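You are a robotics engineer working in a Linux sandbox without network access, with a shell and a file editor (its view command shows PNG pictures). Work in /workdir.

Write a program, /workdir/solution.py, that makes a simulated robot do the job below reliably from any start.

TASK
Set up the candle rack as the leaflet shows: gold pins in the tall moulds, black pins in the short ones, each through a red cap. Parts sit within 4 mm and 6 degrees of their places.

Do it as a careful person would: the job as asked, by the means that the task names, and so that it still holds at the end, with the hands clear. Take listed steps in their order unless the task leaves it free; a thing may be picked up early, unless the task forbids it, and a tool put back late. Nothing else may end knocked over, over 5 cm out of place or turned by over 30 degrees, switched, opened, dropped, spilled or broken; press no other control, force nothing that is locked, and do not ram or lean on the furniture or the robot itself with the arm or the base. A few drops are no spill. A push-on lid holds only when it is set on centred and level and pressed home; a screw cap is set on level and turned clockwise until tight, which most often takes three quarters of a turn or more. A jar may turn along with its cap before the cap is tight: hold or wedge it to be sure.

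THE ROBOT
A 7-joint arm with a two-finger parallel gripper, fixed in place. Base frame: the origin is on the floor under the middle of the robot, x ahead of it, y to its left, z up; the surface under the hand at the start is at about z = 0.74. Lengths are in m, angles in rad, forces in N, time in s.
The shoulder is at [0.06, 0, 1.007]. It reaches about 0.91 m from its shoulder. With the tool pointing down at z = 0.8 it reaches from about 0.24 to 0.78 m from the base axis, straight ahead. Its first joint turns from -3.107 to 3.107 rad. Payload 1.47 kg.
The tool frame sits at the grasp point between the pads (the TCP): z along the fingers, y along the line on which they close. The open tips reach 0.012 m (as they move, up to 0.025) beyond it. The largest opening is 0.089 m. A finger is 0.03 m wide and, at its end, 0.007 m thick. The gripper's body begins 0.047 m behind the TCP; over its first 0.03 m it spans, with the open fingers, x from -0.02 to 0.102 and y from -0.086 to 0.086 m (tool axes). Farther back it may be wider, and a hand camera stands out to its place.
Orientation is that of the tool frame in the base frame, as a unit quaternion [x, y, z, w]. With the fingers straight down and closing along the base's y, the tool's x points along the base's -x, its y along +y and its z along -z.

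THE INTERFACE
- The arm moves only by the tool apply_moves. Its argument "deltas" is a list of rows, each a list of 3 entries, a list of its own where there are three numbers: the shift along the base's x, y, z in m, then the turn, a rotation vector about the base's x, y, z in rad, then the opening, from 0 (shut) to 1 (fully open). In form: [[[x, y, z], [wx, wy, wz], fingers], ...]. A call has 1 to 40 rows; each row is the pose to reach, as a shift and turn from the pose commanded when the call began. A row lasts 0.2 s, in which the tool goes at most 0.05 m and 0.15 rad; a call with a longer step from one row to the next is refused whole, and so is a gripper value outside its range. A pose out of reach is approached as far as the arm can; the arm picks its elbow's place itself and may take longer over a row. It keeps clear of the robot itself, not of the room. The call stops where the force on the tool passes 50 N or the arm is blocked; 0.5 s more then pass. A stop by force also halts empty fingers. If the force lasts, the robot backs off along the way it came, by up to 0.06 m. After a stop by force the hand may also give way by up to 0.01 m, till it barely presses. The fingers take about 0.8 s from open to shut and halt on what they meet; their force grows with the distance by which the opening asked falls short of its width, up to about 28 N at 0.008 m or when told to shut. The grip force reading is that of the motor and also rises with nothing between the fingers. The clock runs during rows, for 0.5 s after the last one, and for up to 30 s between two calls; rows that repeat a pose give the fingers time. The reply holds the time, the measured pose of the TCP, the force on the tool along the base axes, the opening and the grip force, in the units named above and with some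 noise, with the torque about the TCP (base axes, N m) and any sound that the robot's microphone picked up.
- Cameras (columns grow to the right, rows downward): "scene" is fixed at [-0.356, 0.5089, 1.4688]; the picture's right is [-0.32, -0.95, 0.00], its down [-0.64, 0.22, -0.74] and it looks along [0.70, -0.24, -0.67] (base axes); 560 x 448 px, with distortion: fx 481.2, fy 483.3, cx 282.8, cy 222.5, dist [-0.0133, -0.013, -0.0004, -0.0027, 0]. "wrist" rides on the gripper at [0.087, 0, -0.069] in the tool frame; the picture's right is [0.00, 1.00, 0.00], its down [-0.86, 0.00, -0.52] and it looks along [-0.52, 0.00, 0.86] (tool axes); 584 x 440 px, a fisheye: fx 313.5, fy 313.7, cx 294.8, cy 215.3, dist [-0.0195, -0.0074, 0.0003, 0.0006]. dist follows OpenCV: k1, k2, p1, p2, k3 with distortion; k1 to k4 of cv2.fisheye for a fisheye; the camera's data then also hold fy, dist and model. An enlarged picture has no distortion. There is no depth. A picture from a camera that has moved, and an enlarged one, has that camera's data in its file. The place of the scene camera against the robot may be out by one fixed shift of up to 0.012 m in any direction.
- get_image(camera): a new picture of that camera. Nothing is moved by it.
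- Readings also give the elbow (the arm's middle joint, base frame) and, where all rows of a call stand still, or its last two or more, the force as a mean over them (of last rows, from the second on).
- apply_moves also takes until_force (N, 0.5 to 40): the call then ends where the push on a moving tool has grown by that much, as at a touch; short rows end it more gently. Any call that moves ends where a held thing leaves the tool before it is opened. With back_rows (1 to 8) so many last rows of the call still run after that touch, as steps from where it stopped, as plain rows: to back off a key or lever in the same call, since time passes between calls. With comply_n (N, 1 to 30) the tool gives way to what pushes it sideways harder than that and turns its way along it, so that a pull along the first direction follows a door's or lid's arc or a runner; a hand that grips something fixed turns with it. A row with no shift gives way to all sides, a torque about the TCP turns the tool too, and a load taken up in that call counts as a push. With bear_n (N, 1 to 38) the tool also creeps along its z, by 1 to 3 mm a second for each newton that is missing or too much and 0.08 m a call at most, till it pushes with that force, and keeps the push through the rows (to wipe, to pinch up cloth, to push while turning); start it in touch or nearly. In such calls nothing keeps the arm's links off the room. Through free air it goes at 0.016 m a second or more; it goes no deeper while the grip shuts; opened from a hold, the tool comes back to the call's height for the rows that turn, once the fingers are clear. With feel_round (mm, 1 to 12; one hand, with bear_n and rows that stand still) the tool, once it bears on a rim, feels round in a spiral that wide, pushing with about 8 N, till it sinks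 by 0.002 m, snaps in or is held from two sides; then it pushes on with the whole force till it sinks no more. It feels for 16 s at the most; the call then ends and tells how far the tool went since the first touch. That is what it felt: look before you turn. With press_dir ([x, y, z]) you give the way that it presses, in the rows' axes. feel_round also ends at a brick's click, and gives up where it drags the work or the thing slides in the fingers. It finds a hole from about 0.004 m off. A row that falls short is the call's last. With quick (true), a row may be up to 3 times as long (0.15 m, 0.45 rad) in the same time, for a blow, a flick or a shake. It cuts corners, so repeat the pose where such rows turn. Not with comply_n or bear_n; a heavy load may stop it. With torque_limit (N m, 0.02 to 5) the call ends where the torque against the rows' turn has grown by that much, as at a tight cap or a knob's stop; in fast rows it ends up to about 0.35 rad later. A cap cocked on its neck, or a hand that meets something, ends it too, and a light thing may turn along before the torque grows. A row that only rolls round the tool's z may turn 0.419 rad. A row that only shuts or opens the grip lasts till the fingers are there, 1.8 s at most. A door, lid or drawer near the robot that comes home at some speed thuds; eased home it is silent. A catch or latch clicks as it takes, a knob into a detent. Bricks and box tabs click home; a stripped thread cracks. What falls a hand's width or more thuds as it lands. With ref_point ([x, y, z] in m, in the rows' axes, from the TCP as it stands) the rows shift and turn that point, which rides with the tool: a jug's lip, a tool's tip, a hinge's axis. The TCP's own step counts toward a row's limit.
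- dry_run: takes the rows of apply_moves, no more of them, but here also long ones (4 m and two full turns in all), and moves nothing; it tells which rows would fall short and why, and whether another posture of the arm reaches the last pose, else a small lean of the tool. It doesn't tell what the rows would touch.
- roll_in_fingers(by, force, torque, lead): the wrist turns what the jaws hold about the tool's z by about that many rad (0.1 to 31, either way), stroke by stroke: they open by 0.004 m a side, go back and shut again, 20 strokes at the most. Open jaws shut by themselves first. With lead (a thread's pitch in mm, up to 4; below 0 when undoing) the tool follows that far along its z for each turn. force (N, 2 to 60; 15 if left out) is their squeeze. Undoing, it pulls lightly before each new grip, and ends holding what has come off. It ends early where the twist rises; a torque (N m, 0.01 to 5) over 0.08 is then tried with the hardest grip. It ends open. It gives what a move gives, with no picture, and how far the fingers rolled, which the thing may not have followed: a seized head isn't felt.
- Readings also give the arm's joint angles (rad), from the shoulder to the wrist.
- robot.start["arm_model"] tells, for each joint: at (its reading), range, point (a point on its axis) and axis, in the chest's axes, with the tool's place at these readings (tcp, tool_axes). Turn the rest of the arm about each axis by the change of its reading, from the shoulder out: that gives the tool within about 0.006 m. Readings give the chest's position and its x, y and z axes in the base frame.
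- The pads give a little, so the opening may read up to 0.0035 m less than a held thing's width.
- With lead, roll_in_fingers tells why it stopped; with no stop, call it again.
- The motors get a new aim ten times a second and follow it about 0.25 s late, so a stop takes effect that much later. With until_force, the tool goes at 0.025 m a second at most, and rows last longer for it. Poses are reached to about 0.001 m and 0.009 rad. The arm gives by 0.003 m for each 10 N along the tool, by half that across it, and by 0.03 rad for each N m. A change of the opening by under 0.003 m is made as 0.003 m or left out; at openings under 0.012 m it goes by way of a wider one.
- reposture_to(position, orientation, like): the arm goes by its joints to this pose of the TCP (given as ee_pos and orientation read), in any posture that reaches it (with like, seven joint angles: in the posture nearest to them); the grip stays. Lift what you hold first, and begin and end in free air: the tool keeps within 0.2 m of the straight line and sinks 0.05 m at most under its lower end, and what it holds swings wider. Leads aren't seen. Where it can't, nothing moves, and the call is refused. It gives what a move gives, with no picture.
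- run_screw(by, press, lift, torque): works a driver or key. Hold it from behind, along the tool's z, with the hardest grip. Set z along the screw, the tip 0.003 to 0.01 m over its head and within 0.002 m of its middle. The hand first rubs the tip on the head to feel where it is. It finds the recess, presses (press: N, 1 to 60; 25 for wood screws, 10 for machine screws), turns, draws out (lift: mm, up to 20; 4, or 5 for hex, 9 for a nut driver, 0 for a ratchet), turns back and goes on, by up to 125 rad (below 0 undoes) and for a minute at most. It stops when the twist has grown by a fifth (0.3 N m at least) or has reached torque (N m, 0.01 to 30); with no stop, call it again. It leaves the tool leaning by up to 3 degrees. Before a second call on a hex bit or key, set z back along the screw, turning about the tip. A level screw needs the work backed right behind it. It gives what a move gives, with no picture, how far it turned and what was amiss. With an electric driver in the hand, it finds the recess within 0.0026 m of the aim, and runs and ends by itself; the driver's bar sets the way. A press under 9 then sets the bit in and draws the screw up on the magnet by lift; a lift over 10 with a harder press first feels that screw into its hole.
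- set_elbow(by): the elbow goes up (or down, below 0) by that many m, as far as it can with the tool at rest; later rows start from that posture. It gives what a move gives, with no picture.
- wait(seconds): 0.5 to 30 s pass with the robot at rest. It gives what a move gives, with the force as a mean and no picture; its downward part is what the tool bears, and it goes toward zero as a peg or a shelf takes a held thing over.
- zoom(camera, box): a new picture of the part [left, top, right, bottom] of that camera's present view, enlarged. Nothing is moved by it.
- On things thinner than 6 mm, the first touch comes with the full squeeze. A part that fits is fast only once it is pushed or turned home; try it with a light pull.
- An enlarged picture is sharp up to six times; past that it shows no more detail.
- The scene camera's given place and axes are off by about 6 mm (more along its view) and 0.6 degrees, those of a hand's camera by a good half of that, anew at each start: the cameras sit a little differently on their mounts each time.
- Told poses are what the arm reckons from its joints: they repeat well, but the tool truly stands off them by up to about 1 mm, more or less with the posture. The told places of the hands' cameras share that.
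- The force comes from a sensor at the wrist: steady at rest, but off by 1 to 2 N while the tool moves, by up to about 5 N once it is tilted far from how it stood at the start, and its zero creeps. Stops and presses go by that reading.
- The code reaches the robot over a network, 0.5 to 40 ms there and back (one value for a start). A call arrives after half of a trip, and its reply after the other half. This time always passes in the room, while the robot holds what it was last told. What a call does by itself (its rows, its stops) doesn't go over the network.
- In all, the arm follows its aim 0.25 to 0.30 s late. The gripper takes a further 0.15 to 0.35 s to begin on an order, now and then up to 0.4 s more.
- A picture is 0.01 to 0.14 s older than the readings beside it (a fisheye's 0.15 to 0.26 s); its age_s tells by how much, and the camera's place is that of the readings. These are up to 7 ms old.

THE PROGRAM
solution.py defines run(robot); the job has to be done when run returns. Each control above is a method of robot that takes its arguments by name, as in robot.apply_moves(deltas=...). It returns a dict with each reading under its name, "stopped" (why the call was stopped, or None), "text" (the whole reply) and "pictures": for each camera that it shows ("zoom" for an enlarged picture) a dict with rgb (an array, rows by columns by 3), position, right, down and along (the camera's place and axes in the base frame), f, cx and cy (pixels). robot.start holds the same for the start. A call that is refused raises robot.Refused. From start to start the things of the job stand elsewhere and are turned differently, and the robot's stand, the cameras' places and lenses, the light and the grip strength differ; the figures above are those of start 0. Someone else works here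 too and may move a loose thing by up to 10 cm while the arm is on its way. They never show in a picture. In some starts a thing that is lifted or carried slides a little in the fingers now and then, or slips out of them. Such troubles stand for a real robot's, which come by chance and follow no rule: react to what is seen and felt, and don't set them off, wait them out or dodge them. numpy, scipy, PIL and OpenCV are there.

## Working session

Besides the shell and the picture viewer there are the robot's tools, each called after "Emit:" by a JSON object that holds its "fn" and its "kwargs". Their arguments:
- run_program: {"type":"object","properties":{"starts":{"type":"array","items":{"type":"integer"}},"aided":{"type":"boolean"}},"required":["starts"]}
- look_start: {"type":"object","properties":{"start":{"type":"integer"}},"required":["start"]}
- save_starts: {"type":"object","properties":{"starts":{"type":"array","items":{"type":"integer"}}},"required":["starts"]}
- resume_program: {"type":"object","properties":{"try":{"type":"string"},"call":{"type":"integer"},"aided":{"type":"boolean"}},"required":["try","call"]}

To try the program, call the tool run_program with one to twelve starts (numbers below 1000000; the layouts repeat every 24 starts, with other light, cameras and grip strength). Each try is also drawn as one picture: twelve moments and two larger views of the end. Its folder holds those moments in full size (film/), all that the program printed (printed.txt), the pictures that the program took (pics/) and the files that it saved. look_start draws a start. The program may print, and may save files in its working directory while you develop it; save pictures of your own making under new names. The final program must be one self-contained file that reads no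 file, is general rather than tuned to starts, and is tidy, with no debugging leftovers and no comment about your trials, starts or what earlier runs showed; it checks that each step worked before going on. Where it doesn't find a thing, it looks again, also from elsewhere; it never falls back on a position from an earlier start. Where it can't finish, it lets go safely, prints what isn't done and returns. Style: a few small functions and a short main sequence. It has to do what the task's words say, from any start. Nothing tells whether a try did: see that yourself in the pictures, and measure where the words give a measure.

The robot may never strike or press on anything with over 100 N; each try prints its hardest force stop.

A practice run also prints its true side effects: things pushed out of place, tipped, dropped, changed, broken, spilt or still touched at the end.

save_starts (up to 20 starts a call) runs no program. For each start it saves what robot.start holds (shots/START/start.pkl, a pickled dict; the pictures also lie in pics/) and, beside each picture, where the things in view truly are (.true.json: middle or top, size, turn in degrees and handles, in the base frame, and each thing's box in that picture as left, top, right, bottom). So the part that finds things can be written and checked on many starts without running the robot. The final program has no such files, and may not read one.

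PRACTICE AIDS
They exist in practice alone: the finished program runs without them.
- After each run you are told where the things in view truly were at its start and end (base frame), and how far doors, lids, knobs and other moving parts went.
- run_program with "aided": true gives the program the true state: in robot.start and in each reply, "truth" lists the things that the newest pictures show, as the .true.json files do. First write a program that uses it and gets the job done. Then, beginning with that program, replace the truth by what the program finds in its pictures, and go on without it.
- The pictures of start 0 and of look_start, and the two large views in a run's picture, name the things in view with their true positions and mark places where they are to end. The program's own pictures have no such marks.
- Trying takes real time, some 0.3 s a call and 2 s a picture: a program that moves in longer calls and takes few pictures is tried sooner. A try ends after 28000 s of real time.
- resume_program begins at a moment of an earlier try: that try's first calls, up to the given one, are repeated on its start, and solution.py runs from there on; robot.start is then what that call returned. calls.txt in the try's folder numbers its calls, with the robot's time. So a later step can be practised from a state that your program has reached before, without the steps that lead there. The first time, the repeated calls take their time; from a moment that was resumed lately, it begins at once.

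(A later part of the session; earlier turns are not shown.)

Emit:
{"fn": "run_program", "kwargs": {"starts": [146,155,156,158,159,160,161,162,163,164,165,166]}}

```text
start 146: the program ran to its end; ended at 1047 s after 422 calls; force stops 0; side effects: none; picture: runs/038_start146/film.png
truly, at the start (base frame, m): candle rack middle [0.502, 0.353, 0.775], turned -46.0 degrees; hole plate middle [0.358, 0.231, 0.758], turned -52.0 degrees; tall candle mould middle [0.322, 0.664, 0.795], turned 7.0 degrees; long wick pin middle [0.623, 0.149, 0.805], turned 66.0 degrees; centring cap middle [0.206, 0.452, 0.746], turned -54.0 degrees; tall candle mould middle [0.345, 0.467, 0.795], turned -55.0 degrees; long wick pin middle [0.799, 0.159, 0.805], turned -21.0 degrees; centring cap middle [0.089, 0.669, 0.746], turned 58.0 degrees; tall candle mould middle [0.251, 0.389, 0.795], turned 150.0 degrees; long wick pin middle [0.824, 0.252, 0.805], turned -36.0 degrees; centring cap middle [0.137, 0.519, 0.746], turned 61.0 degrees; short candle mould middle [0.204, 0.577, 0.776], turned 124.0 degrees; short wick pin middle [0.594, 0.42, 0.786], turned -72.0 degrees; centring cap middle [0.803, 0.036, 0.746], turned 116.0 degrees; short candle mould middle [0.202, 0.694, 0.776], turned -163.0 degrees; short wick pin middle [0.727, 0.252, 0.786], turned 89.0 degrees
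truly, at the end (base frame, m): candle rack middle [0.502, 0.353, 0.775], turned -46.0 degrees; hole plate middle [0.502, 0.352, 0.799], turned 134.0 degrees; tall candle mould middle [0.58, 0.324, 0.82], turned -69.0 degrees; long wick pin middle [0.477, 0.433, 0.834], turned 95.0 degrees; centring cap middle [0.53, 0.377, 0.872], turned -129.0 degrees; tall candle mould middle [0.53, 0.378, 0.82], turned -116.0 degrees; long wick pin middle [0.53, 0.377, 0.834], turned 7.0 degrees; centring cap middle [0.475, 0.327, 0.834], turned -33.0 degrees; tall candle mould middle [0.477, 0.432, 0.82], turned 134.0 degrees; long wick pin middle [0.581, 0.325, 0.834], turned -22.0 degrees; centring cap middle [0.581, 0.324, 0.872], turned -30.0 degrees; short candle mould middle [0.424, 0.381, 0.801], turned 94.0 degrees; short wick pin middle [0.475, 0.326, 0.815], turned -74.0 degrees; centring cap middle [0.526, 0.274, 0.834], turned 102.0 degrees; short candle mould middle [0.526, 0.274, 0.801], turned 152.0 degrees; short wick pin middle [0.527, 0.274, 0.815], turned 103.0 degrees
the cap slipped out of the fingers

start 155: the program ran to its end; ended at 943 s after 398 calls; force stops 0; side effects: none; picture: runs/038_start155/film.png
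truly, at the start (base frame, m): candle rack middle [0.503, 0.361, 0.775], turned -62.0 degrees; hole plate middle [0.317, 0.238, 0.758], turned -47.0 degrees; tall candle mould middle [0.385, 0.552, 0.795], turned -134.0 degrees; long wick pin middle [0.612, -0.044, 0.805], turned -52.0 degrees; centring cap middle [0.295, 0.462, 0.746], turned 95.0 degrees; tall candle mould middle [0.242, 0.404, 0.795], turned 39.0 degrees; long wick pin middle [0.683, 0.025, 0.805], turned -127.0 degrees; centring cap middle [-0.012, 0.551, 0.746], turned 131.0 degrees; tall candle mould middle [0.107, 0.413, 0.795], turned 166.0 degrees; long wick pin middle [0.705, 0.105, 0.805], turned -122.0 degrees; centring cap middle [0.268, 0.623, 0.746], turned -79.0 degrees; short candle mould middle [0.218, 0.523, 0.776], turned -42.0 degrees; short wick pin middle [0.5, -0.028, 0.786], turned -180.0 degrees; centring cap middle [0.721, -0.047, 0.746], turned 145.0 degrees; short candle mould middle [0.145, 0.343, 0.776], turned 168.0 degrees; short wick pin middle [0.518, 0.125, 0.786], turned 119.0 degrees
truly, at the end (base frame, m): candle rack middle [0.503, 0.361, 0.775], turned -62.0 degrees; hole plate middle [0.502, 0.36, 0.799], turned 118.0 degrees; tall candle mould middle [0.57, 0.313, 0.82], turned -121.0 degrees; long wick pin middle [0.501, 0.444, 0.834], turned -8.0 degrees; centring cap middle [0.501, 0.443, 0.872], turned 108.0 degrees; tall candle mould middle [0.534, 0.378, 0.82], turned 52.0 degrees; long wick pin middle [0.534, 0.379, 0.834], turned -84.0 degrees; centring cap middle [0.535, 0.378, 0.872], turned 129.0 degrees; tall candle mould middle [0.501, 0.444, 0.82], turned 119.0 degrees; long wick pin middle [0.57, 0.313, 0.834], turned -109.0 degrees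; centring cap middle [0.47, 0.343, 0.834], turned -81.0 degrees; short candle mould middle [0.47, 0.343, 0.801], turned -74.0 degrees; short wick pin middle [0.435, 0.409, 0.815], turned -136.0 degrees; centring cap middle [0.505, 0.279, 0.834], turned 128.0 degrees; short candle mould middle [0.435, 0.409, 0.801], turned 136.0 degrees; short wick pin middle [0.47, 0.344, 0.815], turned 148.0 degrees

start 156: the program ran to its end; ended at 1047 s after 422 calls; force stops 0; side effects: none; picture: runs/038_start156/film.png
truly, at the start (base frame, m): candle rack middle [0.516, 0.332, 0.775], turned -45.0 degrees; hole plate middle [0.399, 0.203, 0.758], turned -49.0 degrees; tall candle mould middle [0.217, 0.31, 0.795], turned 152.0 degrees; long wick pin middle [0.936, 0.06, 0.805], turned 121.0 degrees; centring cap middle [0.447, 0.568, 0.746], turned -167.0 degrees; tall candle mould middle [0.359, 0.5, 0.795], turned 116.0 degrees; long wick pin middle [0.669, -0.104, 0.805], turned 97.0 degrees; centring cap middle [0.303, 0.391, 0.746], turned 45.0 degrees; tall candle mould middle [0.121, 0.4, 0.795], turned 127.0 degrees; long wick pin middle [0.822, 0.017, 0.805], turned -175.0 degrees; centring cap middle [0.133, 0.562, 0.746], turned -32.0 degrees; short candle mould middle [0.301, 0.545, 0.776], turned 70.0 degrees; short wick pin middle [0.703, 0.238, 0.786], turned -38.0 degrees; centring cap middle [0.607, 0.121, 0.746], turned 163.0 degrees; short candle mould middle [0.261, 0.456, 0.776], turned 55.0 degrees; short wick pin middle [0.603, -0.047, 0.786], turned 147.0 degrees
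truly, at the end (base frame, m): candle rack middle [0.516, 0.332, 0.775], turned -45.0 degrees; hole plate middle [0.516, 0.331, 0.799], turned -45.0 degrees; tall candle mould middle [0.49, 0.41, 0.82], turned 137.0 degrees; long wick pin middle [0.596, 0.305, 0.834], turned 150.0 degrees; centring cap middle [0.543, 0.253, 0.834], turned 118.0 degrees; tall candle mould middle [0.596, 0.306, 0.82], turned 56.0 degrees; long wick pin middle [0.49, 0.411, 0.834], turned 157.0 degrees; centring cap middle [0.49, 0.41, 0.872], turned 0.0 degrees; tall candle mould middle [0.543, 0.358, 0.82], turned 53.0 degrees; long wick pin middle [0.543, 0.359, 0.834], turned -143.0 degrees; centring cap middle [0.438, 0.358, 0.834], turned -95.0 degrees; short candle mould middle [0.49, 0.306, 0.801], turned 41.0 degrees; short wick pin middle [0.49, 0.306, 0.815], turned -22.0 degrees; centring cap middle [0.596, 0.306, 0.872], turned 148.0 degrees; short candle mould middle [0.438, 0.358, 0.801], turned 39.0 degrees; centring cap middle [0.49, 0.306, 0.834], turned -95.0 degrees
the cap is not where it was

start 158: the program ran to its end; ended at 1105 s after 457 calls; force stops 0; side effects: none; picture: runs/038_start158/film.png
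truly, at the start (base frame, m): candle rack middle [0.544, 0.252, 0.775], turned -50.0 degrees; hole plate middle [0.416, 0.108, 0.758], turned -42.0 degrees; tall candle mould middle [0.231, 0.586, 0.795], turned 45.0 degrees; long wick pin middle [0.733, 0.044, 0.805], turned 14.0 degrees; centring cap middle [0.337, 0.602, 0.746], turned -40.0 degrees; tall candle mould middle [0.279, 0.235, 0.795], turned 55.0 degrees; long wick pin middle [0.709, 0.156, 0.805], turned -17.0 degrees; centring cap middle [0.499, 0.47, 0.746], turned 55.0 degrees; tall candle mould middle [0.162, 0.35, 0.795], turned 107.0 degrees; long wick pin middle [0.671, 0.019, 0.805], turned 136.0 degrees; centring cap middle [0.133, 0.433, 0.746], turned -120.0 degrees; short candle mould middle [0.21, 0.465, 0.776], turned 142.0 degrees; short wick pin middle [0.636, -0.054, 0.786], turned -65.0 degrees; centring cap middle [0.758, -0.148, 0.746], turned 147.0 degrees; short candle mould middle [0.597, 0.383, 0.776], turned 77.0 degrees; short wick pin middle [0.804, -0.09, 0.786], turned 88.0 degrees
truly, at the end (base frame, m): candle rack middle [0.544, 0.252, 0.775], turned -50.0 degrees; hole plate middle [0.545, 0.251, 0.799], turned -51.0 degrees; tall candle mould middle [0.621, 0.218, 0.82], turned -36.0 degrees; long wick pin middle [0.622, 0.219, 0.834], turned 39.0 degrees; centring cap middle [0.469, 0.286, 0.834], turned -91.0 degrees; tall candle mould middle [0.527, 0.332, 0.82], turned 49.0 degrees; long wick pin middle [0.574, 0.275, 0.834], turned -7.0 degrees; centring cap middle [0.621, 0.218, 0.872], turned -10.0 degrees; tall candle mould middle [0.574, 0.275, 0.82], turned 27.0 degrees; long wick pin middle [0.526, 0.331, 0.834], turned -180.0 degrees; centring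 cap middle [0.526, 0.332, 0.872], turned 159.0 degrees; short candle mould middle [0.47, 0.286, 0.801], turned 106.0 degrees; short wick pin middle [0.518, 0.228, 0.815], turned -41.0 degrees; centring cap middle [0.517, 0.228, 0.834], turned 140.0 degrees; short candle mould middle [0.565, 0.171, 0.801], turned 102.0 degrees; short wick pin middle [0.565, 0.171, 0.815], turned 112.0 degrees
the cap slipped out of the fingers
the cap slipped out of the fingers
the cap slipped out of the fingers

start 159: the program ran to its end; ended at 1287 s after 492 calls; force stops 0; side effects: none; picture: runs/038_start159/film.png
truly, at the start (base frame, m): candle rack middle [0.464, 0.324, 0.775], turned -43.0 degrees; hole plate middle [0.29, 0.223, 0.758], turned -48.0 degrees; tall candle mould middle [0.335, 0.627, 0.795], turned 35.0 degrees; long wick pin middle [0.618, 0.383, 0.805], turned 117.0 degrees; centring cap middle [0.156, 0.362, 0.746], turned -145.0 degrees; tall candle mould middle [0.442, 0.525, 0.795], turned -159.0 degrees; long wick pin middle [0.444, 0.037, 0.805], turned -58.0 degrees; centring cap middle [0.269, 0.726, 0.746], turned 68.0 degrees; tall candle mould middle [0.224, 0.517, 0.795], turned -37.0 degrees; long wick pin middle [0.68, 0.111, 0.805], turned 77.0 degrees; centring cap middle [0.051, 0.389, 0.746], turned -29.0 degrees; short candle mould middle [0.053, 0.58, 0.776], turned 109.0 degrees; short wick pin middle [0.743, 0.082, 0.786], turned -139.0 degrees; centring cap middle [0.547, -0.033, 0.746], turned 112.0 degrees; short candle mould middle [0.096, 0.464, 0.776], turned 98.0 degrees; short wick pin middle [0.658, 0.327, 0.786], turned -83.0 degrees
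truly, at the end (base frame, m): candle rack middle [0.464, 0.324, 0.775], turned -43.0 degrees; hole plate middle [0.464, 0.324, 0.799], turned 137.0 degrees; tall candle mould middle [0.544, 0.301, 0.82], turned -23.0 degrees; long wick pin middle [0.544, 0.301, 0.834], turned 119.0 degrees; centring cap middle [0.435, 0.402, 0.872], turned 142.0 degrees; tall candle mould middle [0.49, 0.351, 0.82], turned 143.0 degrees; long wick pin middle [0.436, 0.402, 0.834], turned -10.0 degrees; centring cap middle [0.44, 0.297, 0.834], turned -5.0 degrees; tall candle mould middle [0.436, 0.402, 0.82], turned -65.0 degrees; long wick pin middle [0.49, 0.351, 0.834], turned 93.0 degrees; centring cap middle [0.49, 0.351, 0.872], turned -132.0 degrees; short candle mould middle [0.44, 0.297, 0.801], turned 52.0 degrees; short wick pin middle [0.44, 0.297, 0.815], turned -108.0 degrees; centring cap middle [0.544, 0.301, 0.872], turned 91.0 degrees; short candle mould middle [0.386, 0.347, 0.801], turned 55.0 degrees; short wick pin middle [0.386, 0.347, 0.815], turned -66.0 degrees
the black pin slipped out of the fingers
the cap slipped out of the fingers

start 160: the program ran to its end; ended at 918 s after 368 calls; force stops 0; side effects: none; picture: runs/038_start160/film.png
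truly, at the start (base frame, m): candle rack middle [0.548, 0.072, 0.775], turned 70.0 degrees; hole plate middle [0.321, 0.143, 0.758], turned -97.0 degrees; tall candle mould middle [0.476, 0.532, 0.795], turned 99.0 degrees; long wick pin middle [0.531, -0.169, 0.805], turned -155.0 degrees; centring cap middle [0.292, 0.458, 0.746], turned -120.0 degrees; tall candle mould middle [0.519, 0.333, 0.795], turned -147.0 degrees; long wick pin middle [0.602, -0.122, 0.805], turned -75.0 degrees; centring cap middle [0.596, 0.346, 0.746], turned 89.0 degrees; tall candle mould middle [0.416, 0.323, 0.795], turned 22.0 degrees; long wick pin middle [0.654, -0.216, 0.805], turned 21.0 degrees; centring cap middle [0.6, 0.453, 0.746], turned 46.0 degrees; short candle mould middle [0.366, 0.506, 0.776], turned 177.0 degrees; short wick pin middle [0.269, -0.208, 0.786], turned -88.0 degrees; centring cap middle [0.323, -0.069, 0.746], turned 172.0 degrees; short candle mould middle [0.342, 0.351, 0.776], turned 3.0 degrees; short wick pin middle [0.426, -0.239, 0.786], turned -143.0 degrees
truly, at the end (base frame, m): candle rack middle [0.548, 0.072, 0.775], turned 70.0 degrees; hole plate middle [0.549, 0.072, 0.799], turned -110.0 degrees; tall candle mould middle [0.559, -0.01, 0.82], turned 79.0 degrees; long wick pin middle [0.611, 0.129, 0.834], turned -131.0 degrees; centring cap middle [0.584, 0.059, 0.872], turned -140.0 degrees; tall candle mould middle [0.584, 0.059, 0.82], turned -152.0 degrees; long wick pin middle [0.584, 0.058, 0.834], turned -51.0 degrees; centring cap middle [0.542, 0.155, 0.834], turned 68.0 degrees; tall candle mould middle [0.61, 0.129, 0.82], turned -13.0 degrees; long wick pin middle [0.559, -0.011, 0.834], turned 30.0 degrees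; centring cap middle [0.49, 0.015, 0.834], turned -65.0 degrees; short candle mould middle [0.49, 0.015, 0.801], turned 112.0 degrees; centring cap middle [0.611, 0.13, 0.872], turned -148.0 degrees; short candle mould middle [0.541, 0.154, 0.801], turned -17.0 degrees; short wick pin middle [0.49, 0.014, 0.815], turned -103.0 degrees; centring cap middle [0.515, 0.085, 0.834], turned -30.0 degrees

start 161: the program ran to its end; ended at 988 s after 402 calls; force stops 0; side effects: none; picture: runs/038_start161/film.png
truly, at the start (base frame, m): candle rack middle [0.557, 0.121, 0.775], turned -88.0 degrees; hole plate middle [0.372, 0.164, 0.758], turned -91.0 degrees; tall candle mould middle [0.531, 0.388, 0.795], turned -143.0 degrees; long wick pin middle [0.678, 0.057, 0.805], turned 165.0 degrees; centring cap middle [0.515, 0.495, 0.746], turned -60.0 degrees; tall candle mould middle [0.623, 0.508, 0.795], turned -68.0 degrees; long wick pin middle [0.463, -0.268, 0.805], turned -160.0 degrees; centring cap middle [0.366, 0.442, 0.746], turned 71.0 degrees; tall candle mould middle [0.644, 0.306, 0.795], turned 30.0 degrees; long wick pin middle [0.528, -0.328, 0.805], turned 44.0 degrees; centring cap middle [0.448, 0.372, 0.746], turned -108.0 degrees; short candle mould middle [0.641, 0.412, 0.776], turned 107.0 degrees; short wick pin middle [0.691, -0.052, 0.786], turned 46.0 degrees; centring cap middle [0.474, -0.1, 0.746], turned -5.0 degrees; short candle mould middle [0.354, 0.337, 0.776], turned 16.0 degrees; short wick pin middle [0.36, -0.234, 0.786], turned -9.0 degrees
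truly, at the end (base frame, m): candle rack middle [0.557, 0.121, 0.775], turned -88.0 degrees; hole plate middle [0.557, 0.121, 0.799], turned -88.0 degrees; tall candle mould middle [0.593, 0.195, 0.82], turned -171.0 degrees; long wick pin middle [0.596, 0.048, 0.834], turned 166.0 degrees; centring cap middle [0.523, 0.045, 0.834], turned -148.0 degrees; tall candle mould middle [0.597, 0.048, 0.82], turned -67.0 degrees; long wick pin middle [0.594, 0.195, 0.834], turned -113.0 degrees; centring cap middle [0.52, 0.194, 0.834], turned 43.0 degrees; tall candle mould middle [0.595, 0.121, 0.82], turned 47.0 degrees; long wick pin middle [0.595, 0.121, 0.834], turned 91.0 degrees; centring cap middle [0.522, 0.119, 0.834], turned -106.0 degrees; short candle mould middle [0.521, 0.119, 0.801], turned 94.0 degrees; short wick pin middle [0.524, 0.045, 0.815], turned 49.0 degrees; centring cap middle [0.595, 0.121, 0.872], turned 116.0 degrees; short candle mould middle [0.52, 0.194, 0.801], turned -12.0 degrees; short wick pin middle [0.521, 0.119, 0.815], turned 53.0 degrees
the black pin slipped out of the fingers

start 162: the program ran to its end; ended at 1450 s after 553 calls; force stops 0; side effects: none; picture: runs/038_start162/film.png
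truly, at the start (base frame, m): candle rack middle [0.61, 0.044, 0.775], turned -86.0 degrees; hole plate middle [0.382, 0.029, 0.758], turned -87.0 degrees; tall candle mould middle [0.618, 0.341, 0.795], turned 10.0 degrees; long wick pin middle [0.634, -0.292, 0.805], turned -11.0 degrees; centring cap middle [0.409, 0.347, 0.746], turned -172.0 degrees; tall candle mould middle [0.486, 0.541, 0.795], turned 118.0 degrees; long wick pin middle [0.528, -0.235, 0.805], turned 93.0 degrees; centring cap middle [0.401, 0.226, 0.746], turned -52.0 degrees; tall candle mould middle [0.501, 0.231, 0.795], turned -145.0 degrees; long wick pin middle [0.613, -0.357, 0.805], turned 78.0 degrees; centring cap middle [0.38, 0.463, 0.746], turned -140.0 degrees; short candle mould middle [0.495, 0.416, 0.776], turned 157.0 degrees; short wick pin middle [0.687, -0.226, 0.786], turned -47.0 degrees; centring cap middle [0.339, -0.211, 0.746], turned 15.0 degrees; short candle mould middle [0.666, 0.262, 0.776], turned 46.0 degrees; short wick pin middle [0.345, -0.398, 0.786], turned 169.0 degrees
truly, at the end (base frame, m): candle rack middle [0.61, 0.044, 0.775], turned -86.0 degrees; hole plate middle [0.61, 0.044, 0.799], turned -86.0 degrees; tall candle mould middle [0.648, 0.047, 0.82], turned 38.0 degrees; long wick pin middle [0.648, 0.047, 0.834], turned 23.0 degrees; centring cap middle [0.569, 0.115, 0.834], turned 177.0 degrees; tall candle mould middle [0.653, -0.028, 0.82], turned 33.0 degrees; long wick pin middle [0.642, 0.12, 0.834], turned 142.0 degrees; centring cap middle [0.648, 0.047, 0.872], turned -13.0 degrees; tall candle mould middle [0.642, 0.12, 0.82], turned -165.0 degrees; long wick pin middle [0.653, -0.028, 0.834], turned 111.0 degrees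; centring cap middle [0.579, -0.033, 0.834], turned 119.0 degrees; short candle mould middle [0.569, 0.115, 0.801], turned 131.0 degrees; short wick pin middle [0.579, -0.033, 0.815], turned -42.0 degrees; centring cap middle [0.643, 0.12, 0.872], turned 94.0 degrees; short candle mould middle [0.574, 0.041, 0.801], turned 20.0 degrees; centring cap middle [0.653, -0.027, 0.872], turned -116.0 degrees
the short mould is not where it was
the short mould slipped out of the fingers
the cap slipped out of the fingers

start 163: the program ran to its end; ended at 1078 s after 439 calls; force stops 0; side effects: none; picture: runs/038_start163/film.png
truly, at the start (base frame, m): candle rack middle [0.542, -0.191, 0.775], turned -106.0 degrees; hole plate middle [0.334, -0.117, 0.758], turned -98.0 degrees; tall candle mould middle [0.445, 0.123, 0.795], turned -82.0 degrees; long wick pin middle [0.546, -0.503, 0.805], turned 23.0 degrees; centring cap middle [0.628, 0.016, 0.746], turned 123.0 degrees; tall candle mould middle [0.459, 0.231, 0.795], turned -49.0 degrees; long wick pin middle [0.699, -0.551, 0.805], turned 122.0 degrees; centring cap middle [0.581, 0.158, 0.746], turned -110.0 degrees; tall candle mould middle [0.34, 0.105, 0.795], turned 89.0 degrees; long wick pin middle [0.468, -0.524, 0.805], turned -67.0 degrees; centring cap middle [0.346, 0.301, 0.746], turned -136.0 degrees; short candle mould middle [0.541, 0.064, 0.776], turned -58.0 degrees; short wick pin middle [0.358, -0.295, 0.786], turned -166.0 degrees; centring cap middle [0.467, -0.387, 0.746], turned 154.0 degrees; short candle mould middle [0.269, 0.217, 0.776], turned -85.0 degrees; short wick pin middle [0.347, -0.524, 0.786], turned 84.0 degrees
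truly, at the end (base frame, m): candle rack middle [0.542, -0.191, 0.775], turned -106.0 degrees; hole plate middle [0.541, -0.191, 0.799], turned -107.0 degrees; tall candle mould middle [0.577, -0.202, 0.82], turned -159.0 degrees; long wick pin middle [0.577, -0.202, 0.834], turned 52.0 degrees; centring cap middle [0.529, -0.11, 0.834], turned 107.0 degrees; tall candle mould middle [0.556, -0.273, 0.82], turned -141.0 degrees; long wick pin middle [0.557, -0.274, 0.834], turned -179.0 degrees; centring cap middle [0.578, -0.202, 0.872], turned 158.0 degrees; tall candle mould middle [0.599, -0.131, 0.82], turned 58.0 degrees; long wick pin middle [0.599, -0.132, 0.834], turned -39.0 degrees; centring cap middle [0.599, -0.131, 0.872], turned -144.0 degrees; short candle mould middle [0.507, -0.181, 0.801], turned -74.0 degrees; centring cap middle [0.557, -0.273, 0.872], turned 137.0 degrees; short candle mould middle [0.528, -0.11, 0.801], turned -146.0 degrees; short wick pin middle [0.507, -0.181, 0.815], turned 127.0 degrees; centring cap middle [0.486, -0.253, 0.834], turned -175.0 degrees
the fingers did not get the cap

start 164: the program ran to its end; ended at 1081 s after 450 calls; force stops 0; side effects: none; picture: runs/038_start164/film.png
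truly, at the start (base frame, m): candle rack middle [0.559, -0.14, 0.775], turned 109.0 degrees; hole plate middle [0.339, -0.1, 0.758], turned -91.0 degrees; tall candle mould middle [0.622, 0.162, 0.795], turned 149.0 degrees; long wick pin middle [0.593, -0.323, 0.805], turned -108.0 degrees; centring cap middle [0.338, 0.118, 0.746], turned -72.0 degrees; tall candle mould middle [0.504, 0.059, 0.795], turned -124.0 degrees; long wick pin middle [0.659, -0.343, 0.805], turned -66.0 degrees; centring cap middle [0.535, 0.228, 0.746], turned -153.0 degrees; tall candle mould middle [0.665, 0.272, 0.795], turned -173.0 degrees; long wick pin middle [0.329, -0.554, 0.805], turned -165.0 degrees; centring cap middle [0.306, 0.351, 0.746], turned 160.0 degrees; short candle mould middle [0.429, 0.086, 0.776], turned -87.0 degrees; short wick pin middle [0.643, -0.414, 0.786], turned 138.0 degrees; centring cap middle [0.375, -0.3, 0.746], turned 102.0 degrees; short candle mould middle [0.429, 0.256, 0.776], turned 29.0 degrees; short wick pin middle [0.444, -0.369, 0.786], turned 21.0 degrees
truly, at the end (base frame, m): candle rack middle [0.559, -0.14, 0.775], turned 109.0 degrees; hole plate middle [0.559, -0.14, 0.799], turned -71.0 degrees; tall candle mould middle [0.57, -0.058, 0.82], turned 123.0 degrees; long wick pin middle [0.593, -0.129, 0.834], turned -88.0 degrees; centring cap middle [0.569, -0.058, 0.872], turned -128.0 degrees; tall candle mould middle [0.593, -0.129, 0.82], turned -171.0 degrees; long wick pin middle [0.619, -0.199, 0.834], turned -63.0 degrees; centring cap middle [0.524, -0.153, 0.834], turned 151.0 degrees; tall candle mould middle [0.618, -0.198, 0.82], turned 131.0 degrees; long wick pin middle [0.57, -0.059, 0.834], turned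 -116.0 degrees; centring cap middle [0.593, -0.128, 0.872], turned 59.0 degrees; short candle mould middle [0.524, -0.153, 0.801], turned -127.0 degrees; short wick pin middle [0.55, -0.223, 0.815], turned 142.0 degrees; centring cap middle [0.618, -0.198, 0.872], turned 88.0 degrees; short candle mould middle [0.549, -0.222, 0.801], turned -30.0 degrees; short wick pin middle [0.525, -0.153, 0.815], turned 50.0 degrees
the arm fell short of its aim
the cap is not where it was

start 165: the program ran to its end; ended at 1014 s after 408 calls; force stops 0; side effects: none; picture: runs/038_start165/film.png
truly, at the start (base frame, m): candle rack middle [0.515, 0.0, 0.775], turned -90.0 degrees; hole plate middle [0.318, -0.02, 0.758], turned -84.0 degrees; tall candle mould middle [0.591, 0.47, 0.795], turned -58.0 degrees; long wick pin middle [0.532, -0.298, 0.805], turned -171.0 degrees; centring cap middle [0.289, 0.373, 0.746], turned -64.0 degrees; tall candle mould middle [0.384, 0.307, 0.795], turned 164.0 degrees; long wick pin middle [0.406, -0.348, 0.805], turned -66.0 degrees; centring cap middle [0.342, 0.169, 0.746], turned 124.0 degrees; tall candle mould middle [0.573, 0.366, 0.795], turned -79.0 degrees; long wick pin middle [0.495, -0.2, 0.805], turned 81.0 degrees; centring cap middle [0.489, 0.351, 0.746], turned 164.0 degrees; short candle mould middle [0.43, 0.483, 0.776], turned -66.0 degrees; short wick pin middle [0.622, -0.438, 0.786], turned -3.0 degrees; centring cap middle [0.28, -0.388, 0.746], turned -154.0 degrees; short candle mould middle [0.636, 0.164, 0.776], turned 73.0 degrees; short wick pin middle [0.375, -0.449, 0.786], turned 22.0 degrees
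truly, at the end (base frame, m): candle rack middle [0.515, 0.0, 0.775], turned -90.0 degrees; hole plate middle [0.515, 0.0, 0.799], turned 90.0 degrees; tall candle mould middle [0.554, -0.074, 0.82], turned -148.0 degrees; long wick pin middle [0.554, -0.073, 0.834], turned -155.0 degrees; centring cap middle [0.479, 0.074, 0.834], turned -93.0 degrees; tall candle mould middle [0.552, 0.075, 0.82], turned 135.0 degrees; long wick pin middle [0.553, 0.001, 0.834], turned -20.0 degrees; centring cap middle [0.553, 0.0, 0.872], turned 34.0 degrees; tall candle mould middle [0.552, 0.0, 0.82], turned -154.0 degrees; long wick pin middle [0.553, 0.075, 0.834], turned 126.0 degrees; centring cap middle [0.48, -0.074, 0.834], turned 75.0 degrees; short candle mould middle [0.48, -0.074, 0.801], turned -127.0 degrees; short wick pin middle [0.481, -0.073, 0.815], turned 27.0 degrees; centring cap middle [0.479, 0.0, 0.834], turned -93.0 degrees; short candle mould middle [0.479, 0.0, 0.801], turned 58.0 degrees; short wick pin middle [0.479, 0.074, 0.815], turned 98.0 degrees
the plate slipped out of the fingers

start 166: the program ran to its end; ended at 919 s after 378 calls; force stops 0; side effects: none; picture: runs/038_start166/film.png
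truly, at the start (base frame, m): candle rack middle [0.5, 0.285, 0.775], turned -46.0 degrees; hole plate middle [0.358, 0.164, 0.758], turned -55.0 degrees; tall candle mould middle [0.265, 0.553, 0.795], turned 22.0 degrees; long wick pin middle [0.666, 0.195, 0.805], turned -139.0 degrees; centring cap middle [0.317, 0.498, 0.746], turned 40.0 degrees; tall candle mould middle [0.38, 0.699, 0.795], turned 54.0 degrees; long wick pin middle [0.732, 0.064, 0.805], turned -137.0 degrees; centring cap middle [0.238, 0.442, 0.746], turned 77.0 degrees; tall candle mould middle [0.395, 0.455, 0.795], turned -166.0 degrees; long wick pin middle [0.757, -0.155, 0.805], turned 75.0 degrees; centring cap middle [0.054, 0.449, 0.746], turned -68.0 degrees; short candle mould middle [0.34, 0.404, 0.776], turned -31.0 degrees; short wick pin middle [0.587, 0.114, 0.786], turned -34.0 degrees; centring cap middle [0.669, -0.065, 0.746], turned 45.0 degrees; short candle mould middle [0.127, 0.654, 0.776], turned -45.0 degrees; short wick pin middle [0.653, 0.035, 0.786], turned -8.0 degrees
truly, at the end (base frame, m): candle rack middle [0.5, 0.285, 0.775], turned -46.0 degrees; hole plate middle [0.5, 0.285, 0.799], turned -46.0 degrees; tall candle mould middle [0.527, 0.312, 0.82], turned -54.0 degrees; long wick pin middle [0.476, 0.365, 0.834], turned -109.0 degrees; centring cap middle [0.578, 0.258, 0.872], turned -36.0 degrees; tall candle mould middle [0.579, 0.258, 0.82], turned -21.0 degrees; long wick pin middle [0.527, 0.312, 0.834], turned -109.0 degrees; centring cap middle [0.526, 0.312, 0.872], turned -14.0 degrees; tall candle mould middle [0.476, 0.365, 0.82], turned 178.0 degrees; long wick pin middle [0.579, 0.259, 0.834], turned 119.0 degrees; centring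 cap middle [0.476, 0.365, 0.872], turned -159.0 degrees; short candle mould middle [0.422, 0.312, 0.801], turned -47.0 degrees; short wick pin middle [0.475, 0.261, 0.815], turned -20.0 degrees; centring cap middle [0.421, 0.312, 0.834], turned 60.0 degrees; short candle mould middle [0.525, 0.206, 0.801], turned -106.0 degrees; short wick pin middle [0.525, 0.207, 0.815], turned 22.0 degrees
```

```bash
cd /workdir; cat dev/ends.py; python3 dev/ends.py 038; ls runs/038_start164 runs/038_start164/film
```

```text
import sys,glob,cv2,numpy as np
run=sys.argv[1]
ds=sorted(glob.glob(f'/workdir/runs/{run}_start*'),key=lambda d:int(d.split('start')[-1]))
ims=[]
for d in ds:
    f=sorted(glob.glob(d+'/pics/*.png'),key=lambda f:int(f.split('/')[-1].split('_')[0]))
    im=cv2.imread(sorted(glob.glob(d+'/film/*.png'))[-1])
    b,g,r=[im[...,k].astype(int) for k in range(3)]
    red=np.uint8((r>1.9*g)&(r>1.9*b)&(r>90))
    dens=cv2.GaussianBlur(red.astype(np.float32),(0,0),18)
    y,x=np.unravel_index(dens.argmax(),dens.shape)
    h=60; x=int(np.clip(x,h,im.shape[1]-h)); y=int(np.clip(y+10,h,im.shape[0]-h))
    c=cv2.resize(im[y-h:y+h,x-h:x+h],(360,360),interpolation=cv2.INTER_CUBIC)
    cv2.putText(c,d.split('start')[-1],(6,24),0,0.8,(0,255,255),2); ims.append(c)
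while len(ims)%4: ims.append(np.zeros_like(ims[0]))
cv2.imwrite('/workdir/m.png',np.vstack([np.hstack(ims[k:k+4]) for k in range(0,len(ims),4)]))
runs/038_start164:
calls.txt
film
film.png
pics
printed.txt
solution.py

runs/038_start164/film:
00_0s.png
01_33s.png
02_96s.png
03_126s.png
04_167s.png
05_244s.png
06_315s.png
07_456s.png
08_569s.png
09_709s.png
10_981s.png
11_1081s.png
```

View /workdir/m.png

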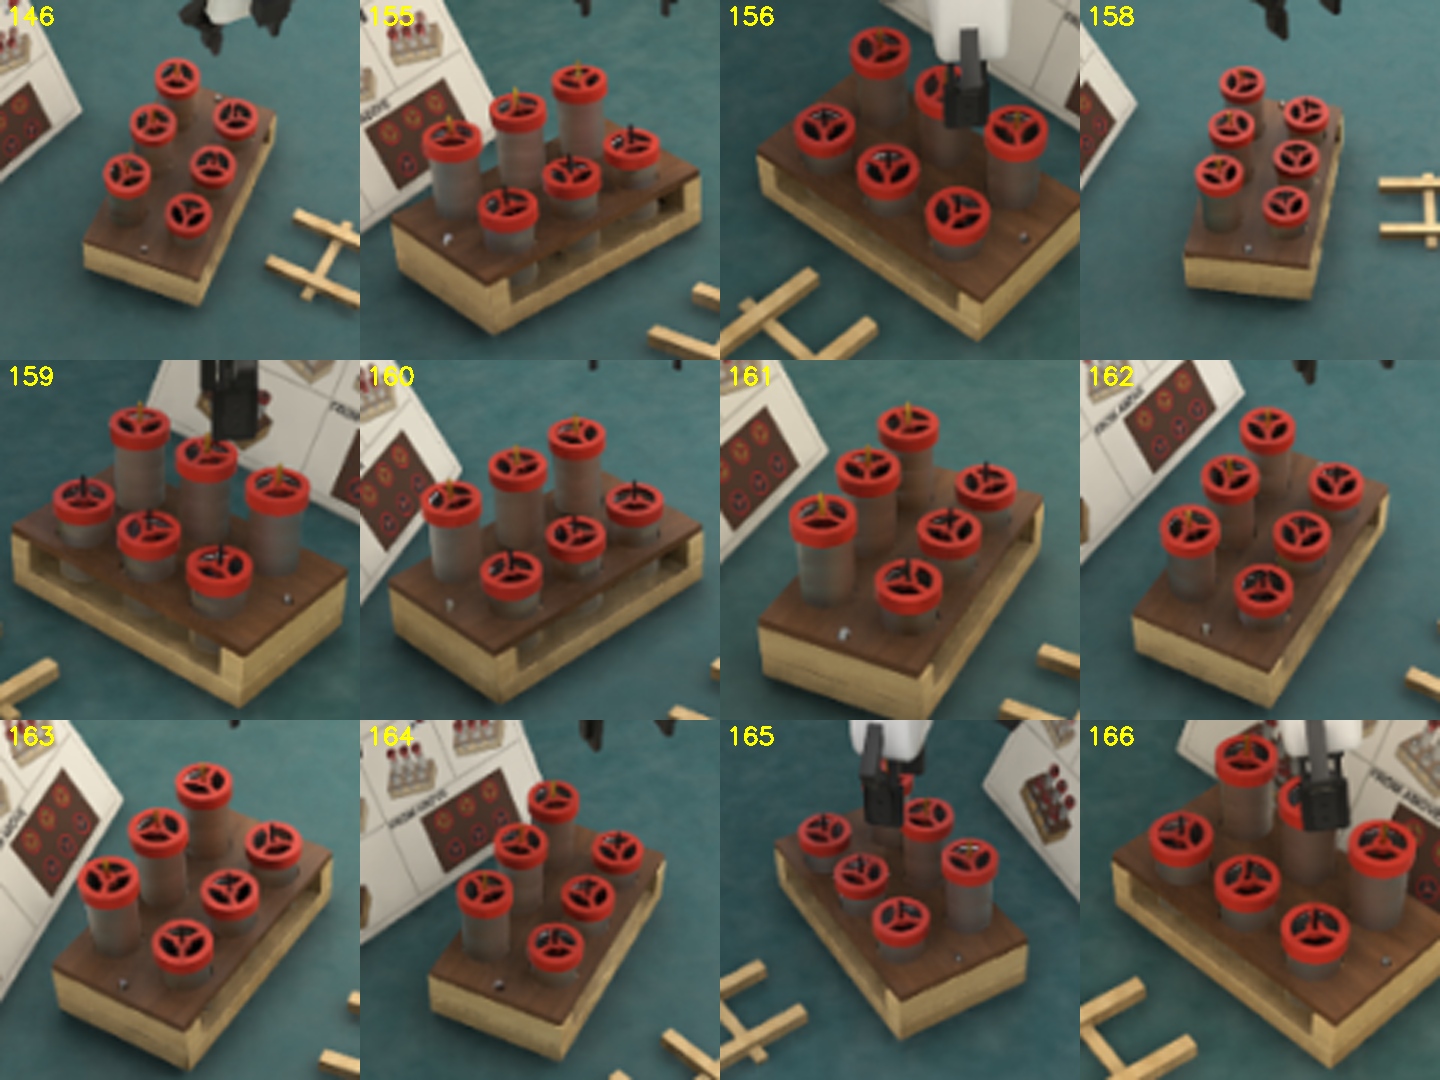

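```bash
cd /workdir; cmp solution.py runs/038_start166/solution.py && echo same; grep -nE "truth|\bopen\(|imwrite|imread|pickle|np\.(save|load)|log\(|_sys|TODO|debug|practice|trial" solution.py; grep -nE "^import|^from|print\(" solution.py; cat runs/038_start*/printed.txt | sort | uniq -c; grep -c slipped runs/038_start*/printed.txt
```

```text
same
656:    def open(self, opening):
868:            self.arm.open(FULL_OPENING)
874:        self.arm.open(FULL_OPENING)
1141:    arm.open(arm.width + 1.6 * HANDLING[part.kind].gap)
1228:    arm.open(arm.width + 0.012)
6:import contextlib
7:import itertools
9:import cv2
10:import numpy as np
11:from scipy.ndimage import maximum_filter
12:from scipy.spatial.transform import Rotation
1272:            print(trouble)
1295:    print(f'Stopped: {trouble}.')
1296:    print('Not in place:', ', '.join(f'{n} x {kind}' for kind, n in left.items() if n) or 'nothing')
      1 the arm fell short of its aim
      2 the black pin slipped out of the fingers
      2 the cap is not where it was
      6 the cap slipped out of the fingers
      1 the fingers did not get the cap
      1 the plate slipped out of the fingers
      1 the short mould is not where it was
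      1 the short mould slipped out of the fingers
runs/038_start146/printed.txt:1
runs/038_start155/printed.txt:0
runs/038_start156/printed.txt:0
runs/038_start158/printed.txt:3
runs/038_start159/printed.txt:2
runs/038_start160/printed.txt:0
runs/038_start161/printed.txt:1
runs/038_start162/printed.txt:2
runs/038_start163/printed.txt:0
runs/038_start164/printed.txt:0
runs/038_start165/printed.txt:1
runs/038_start166/printed.txt:0
```

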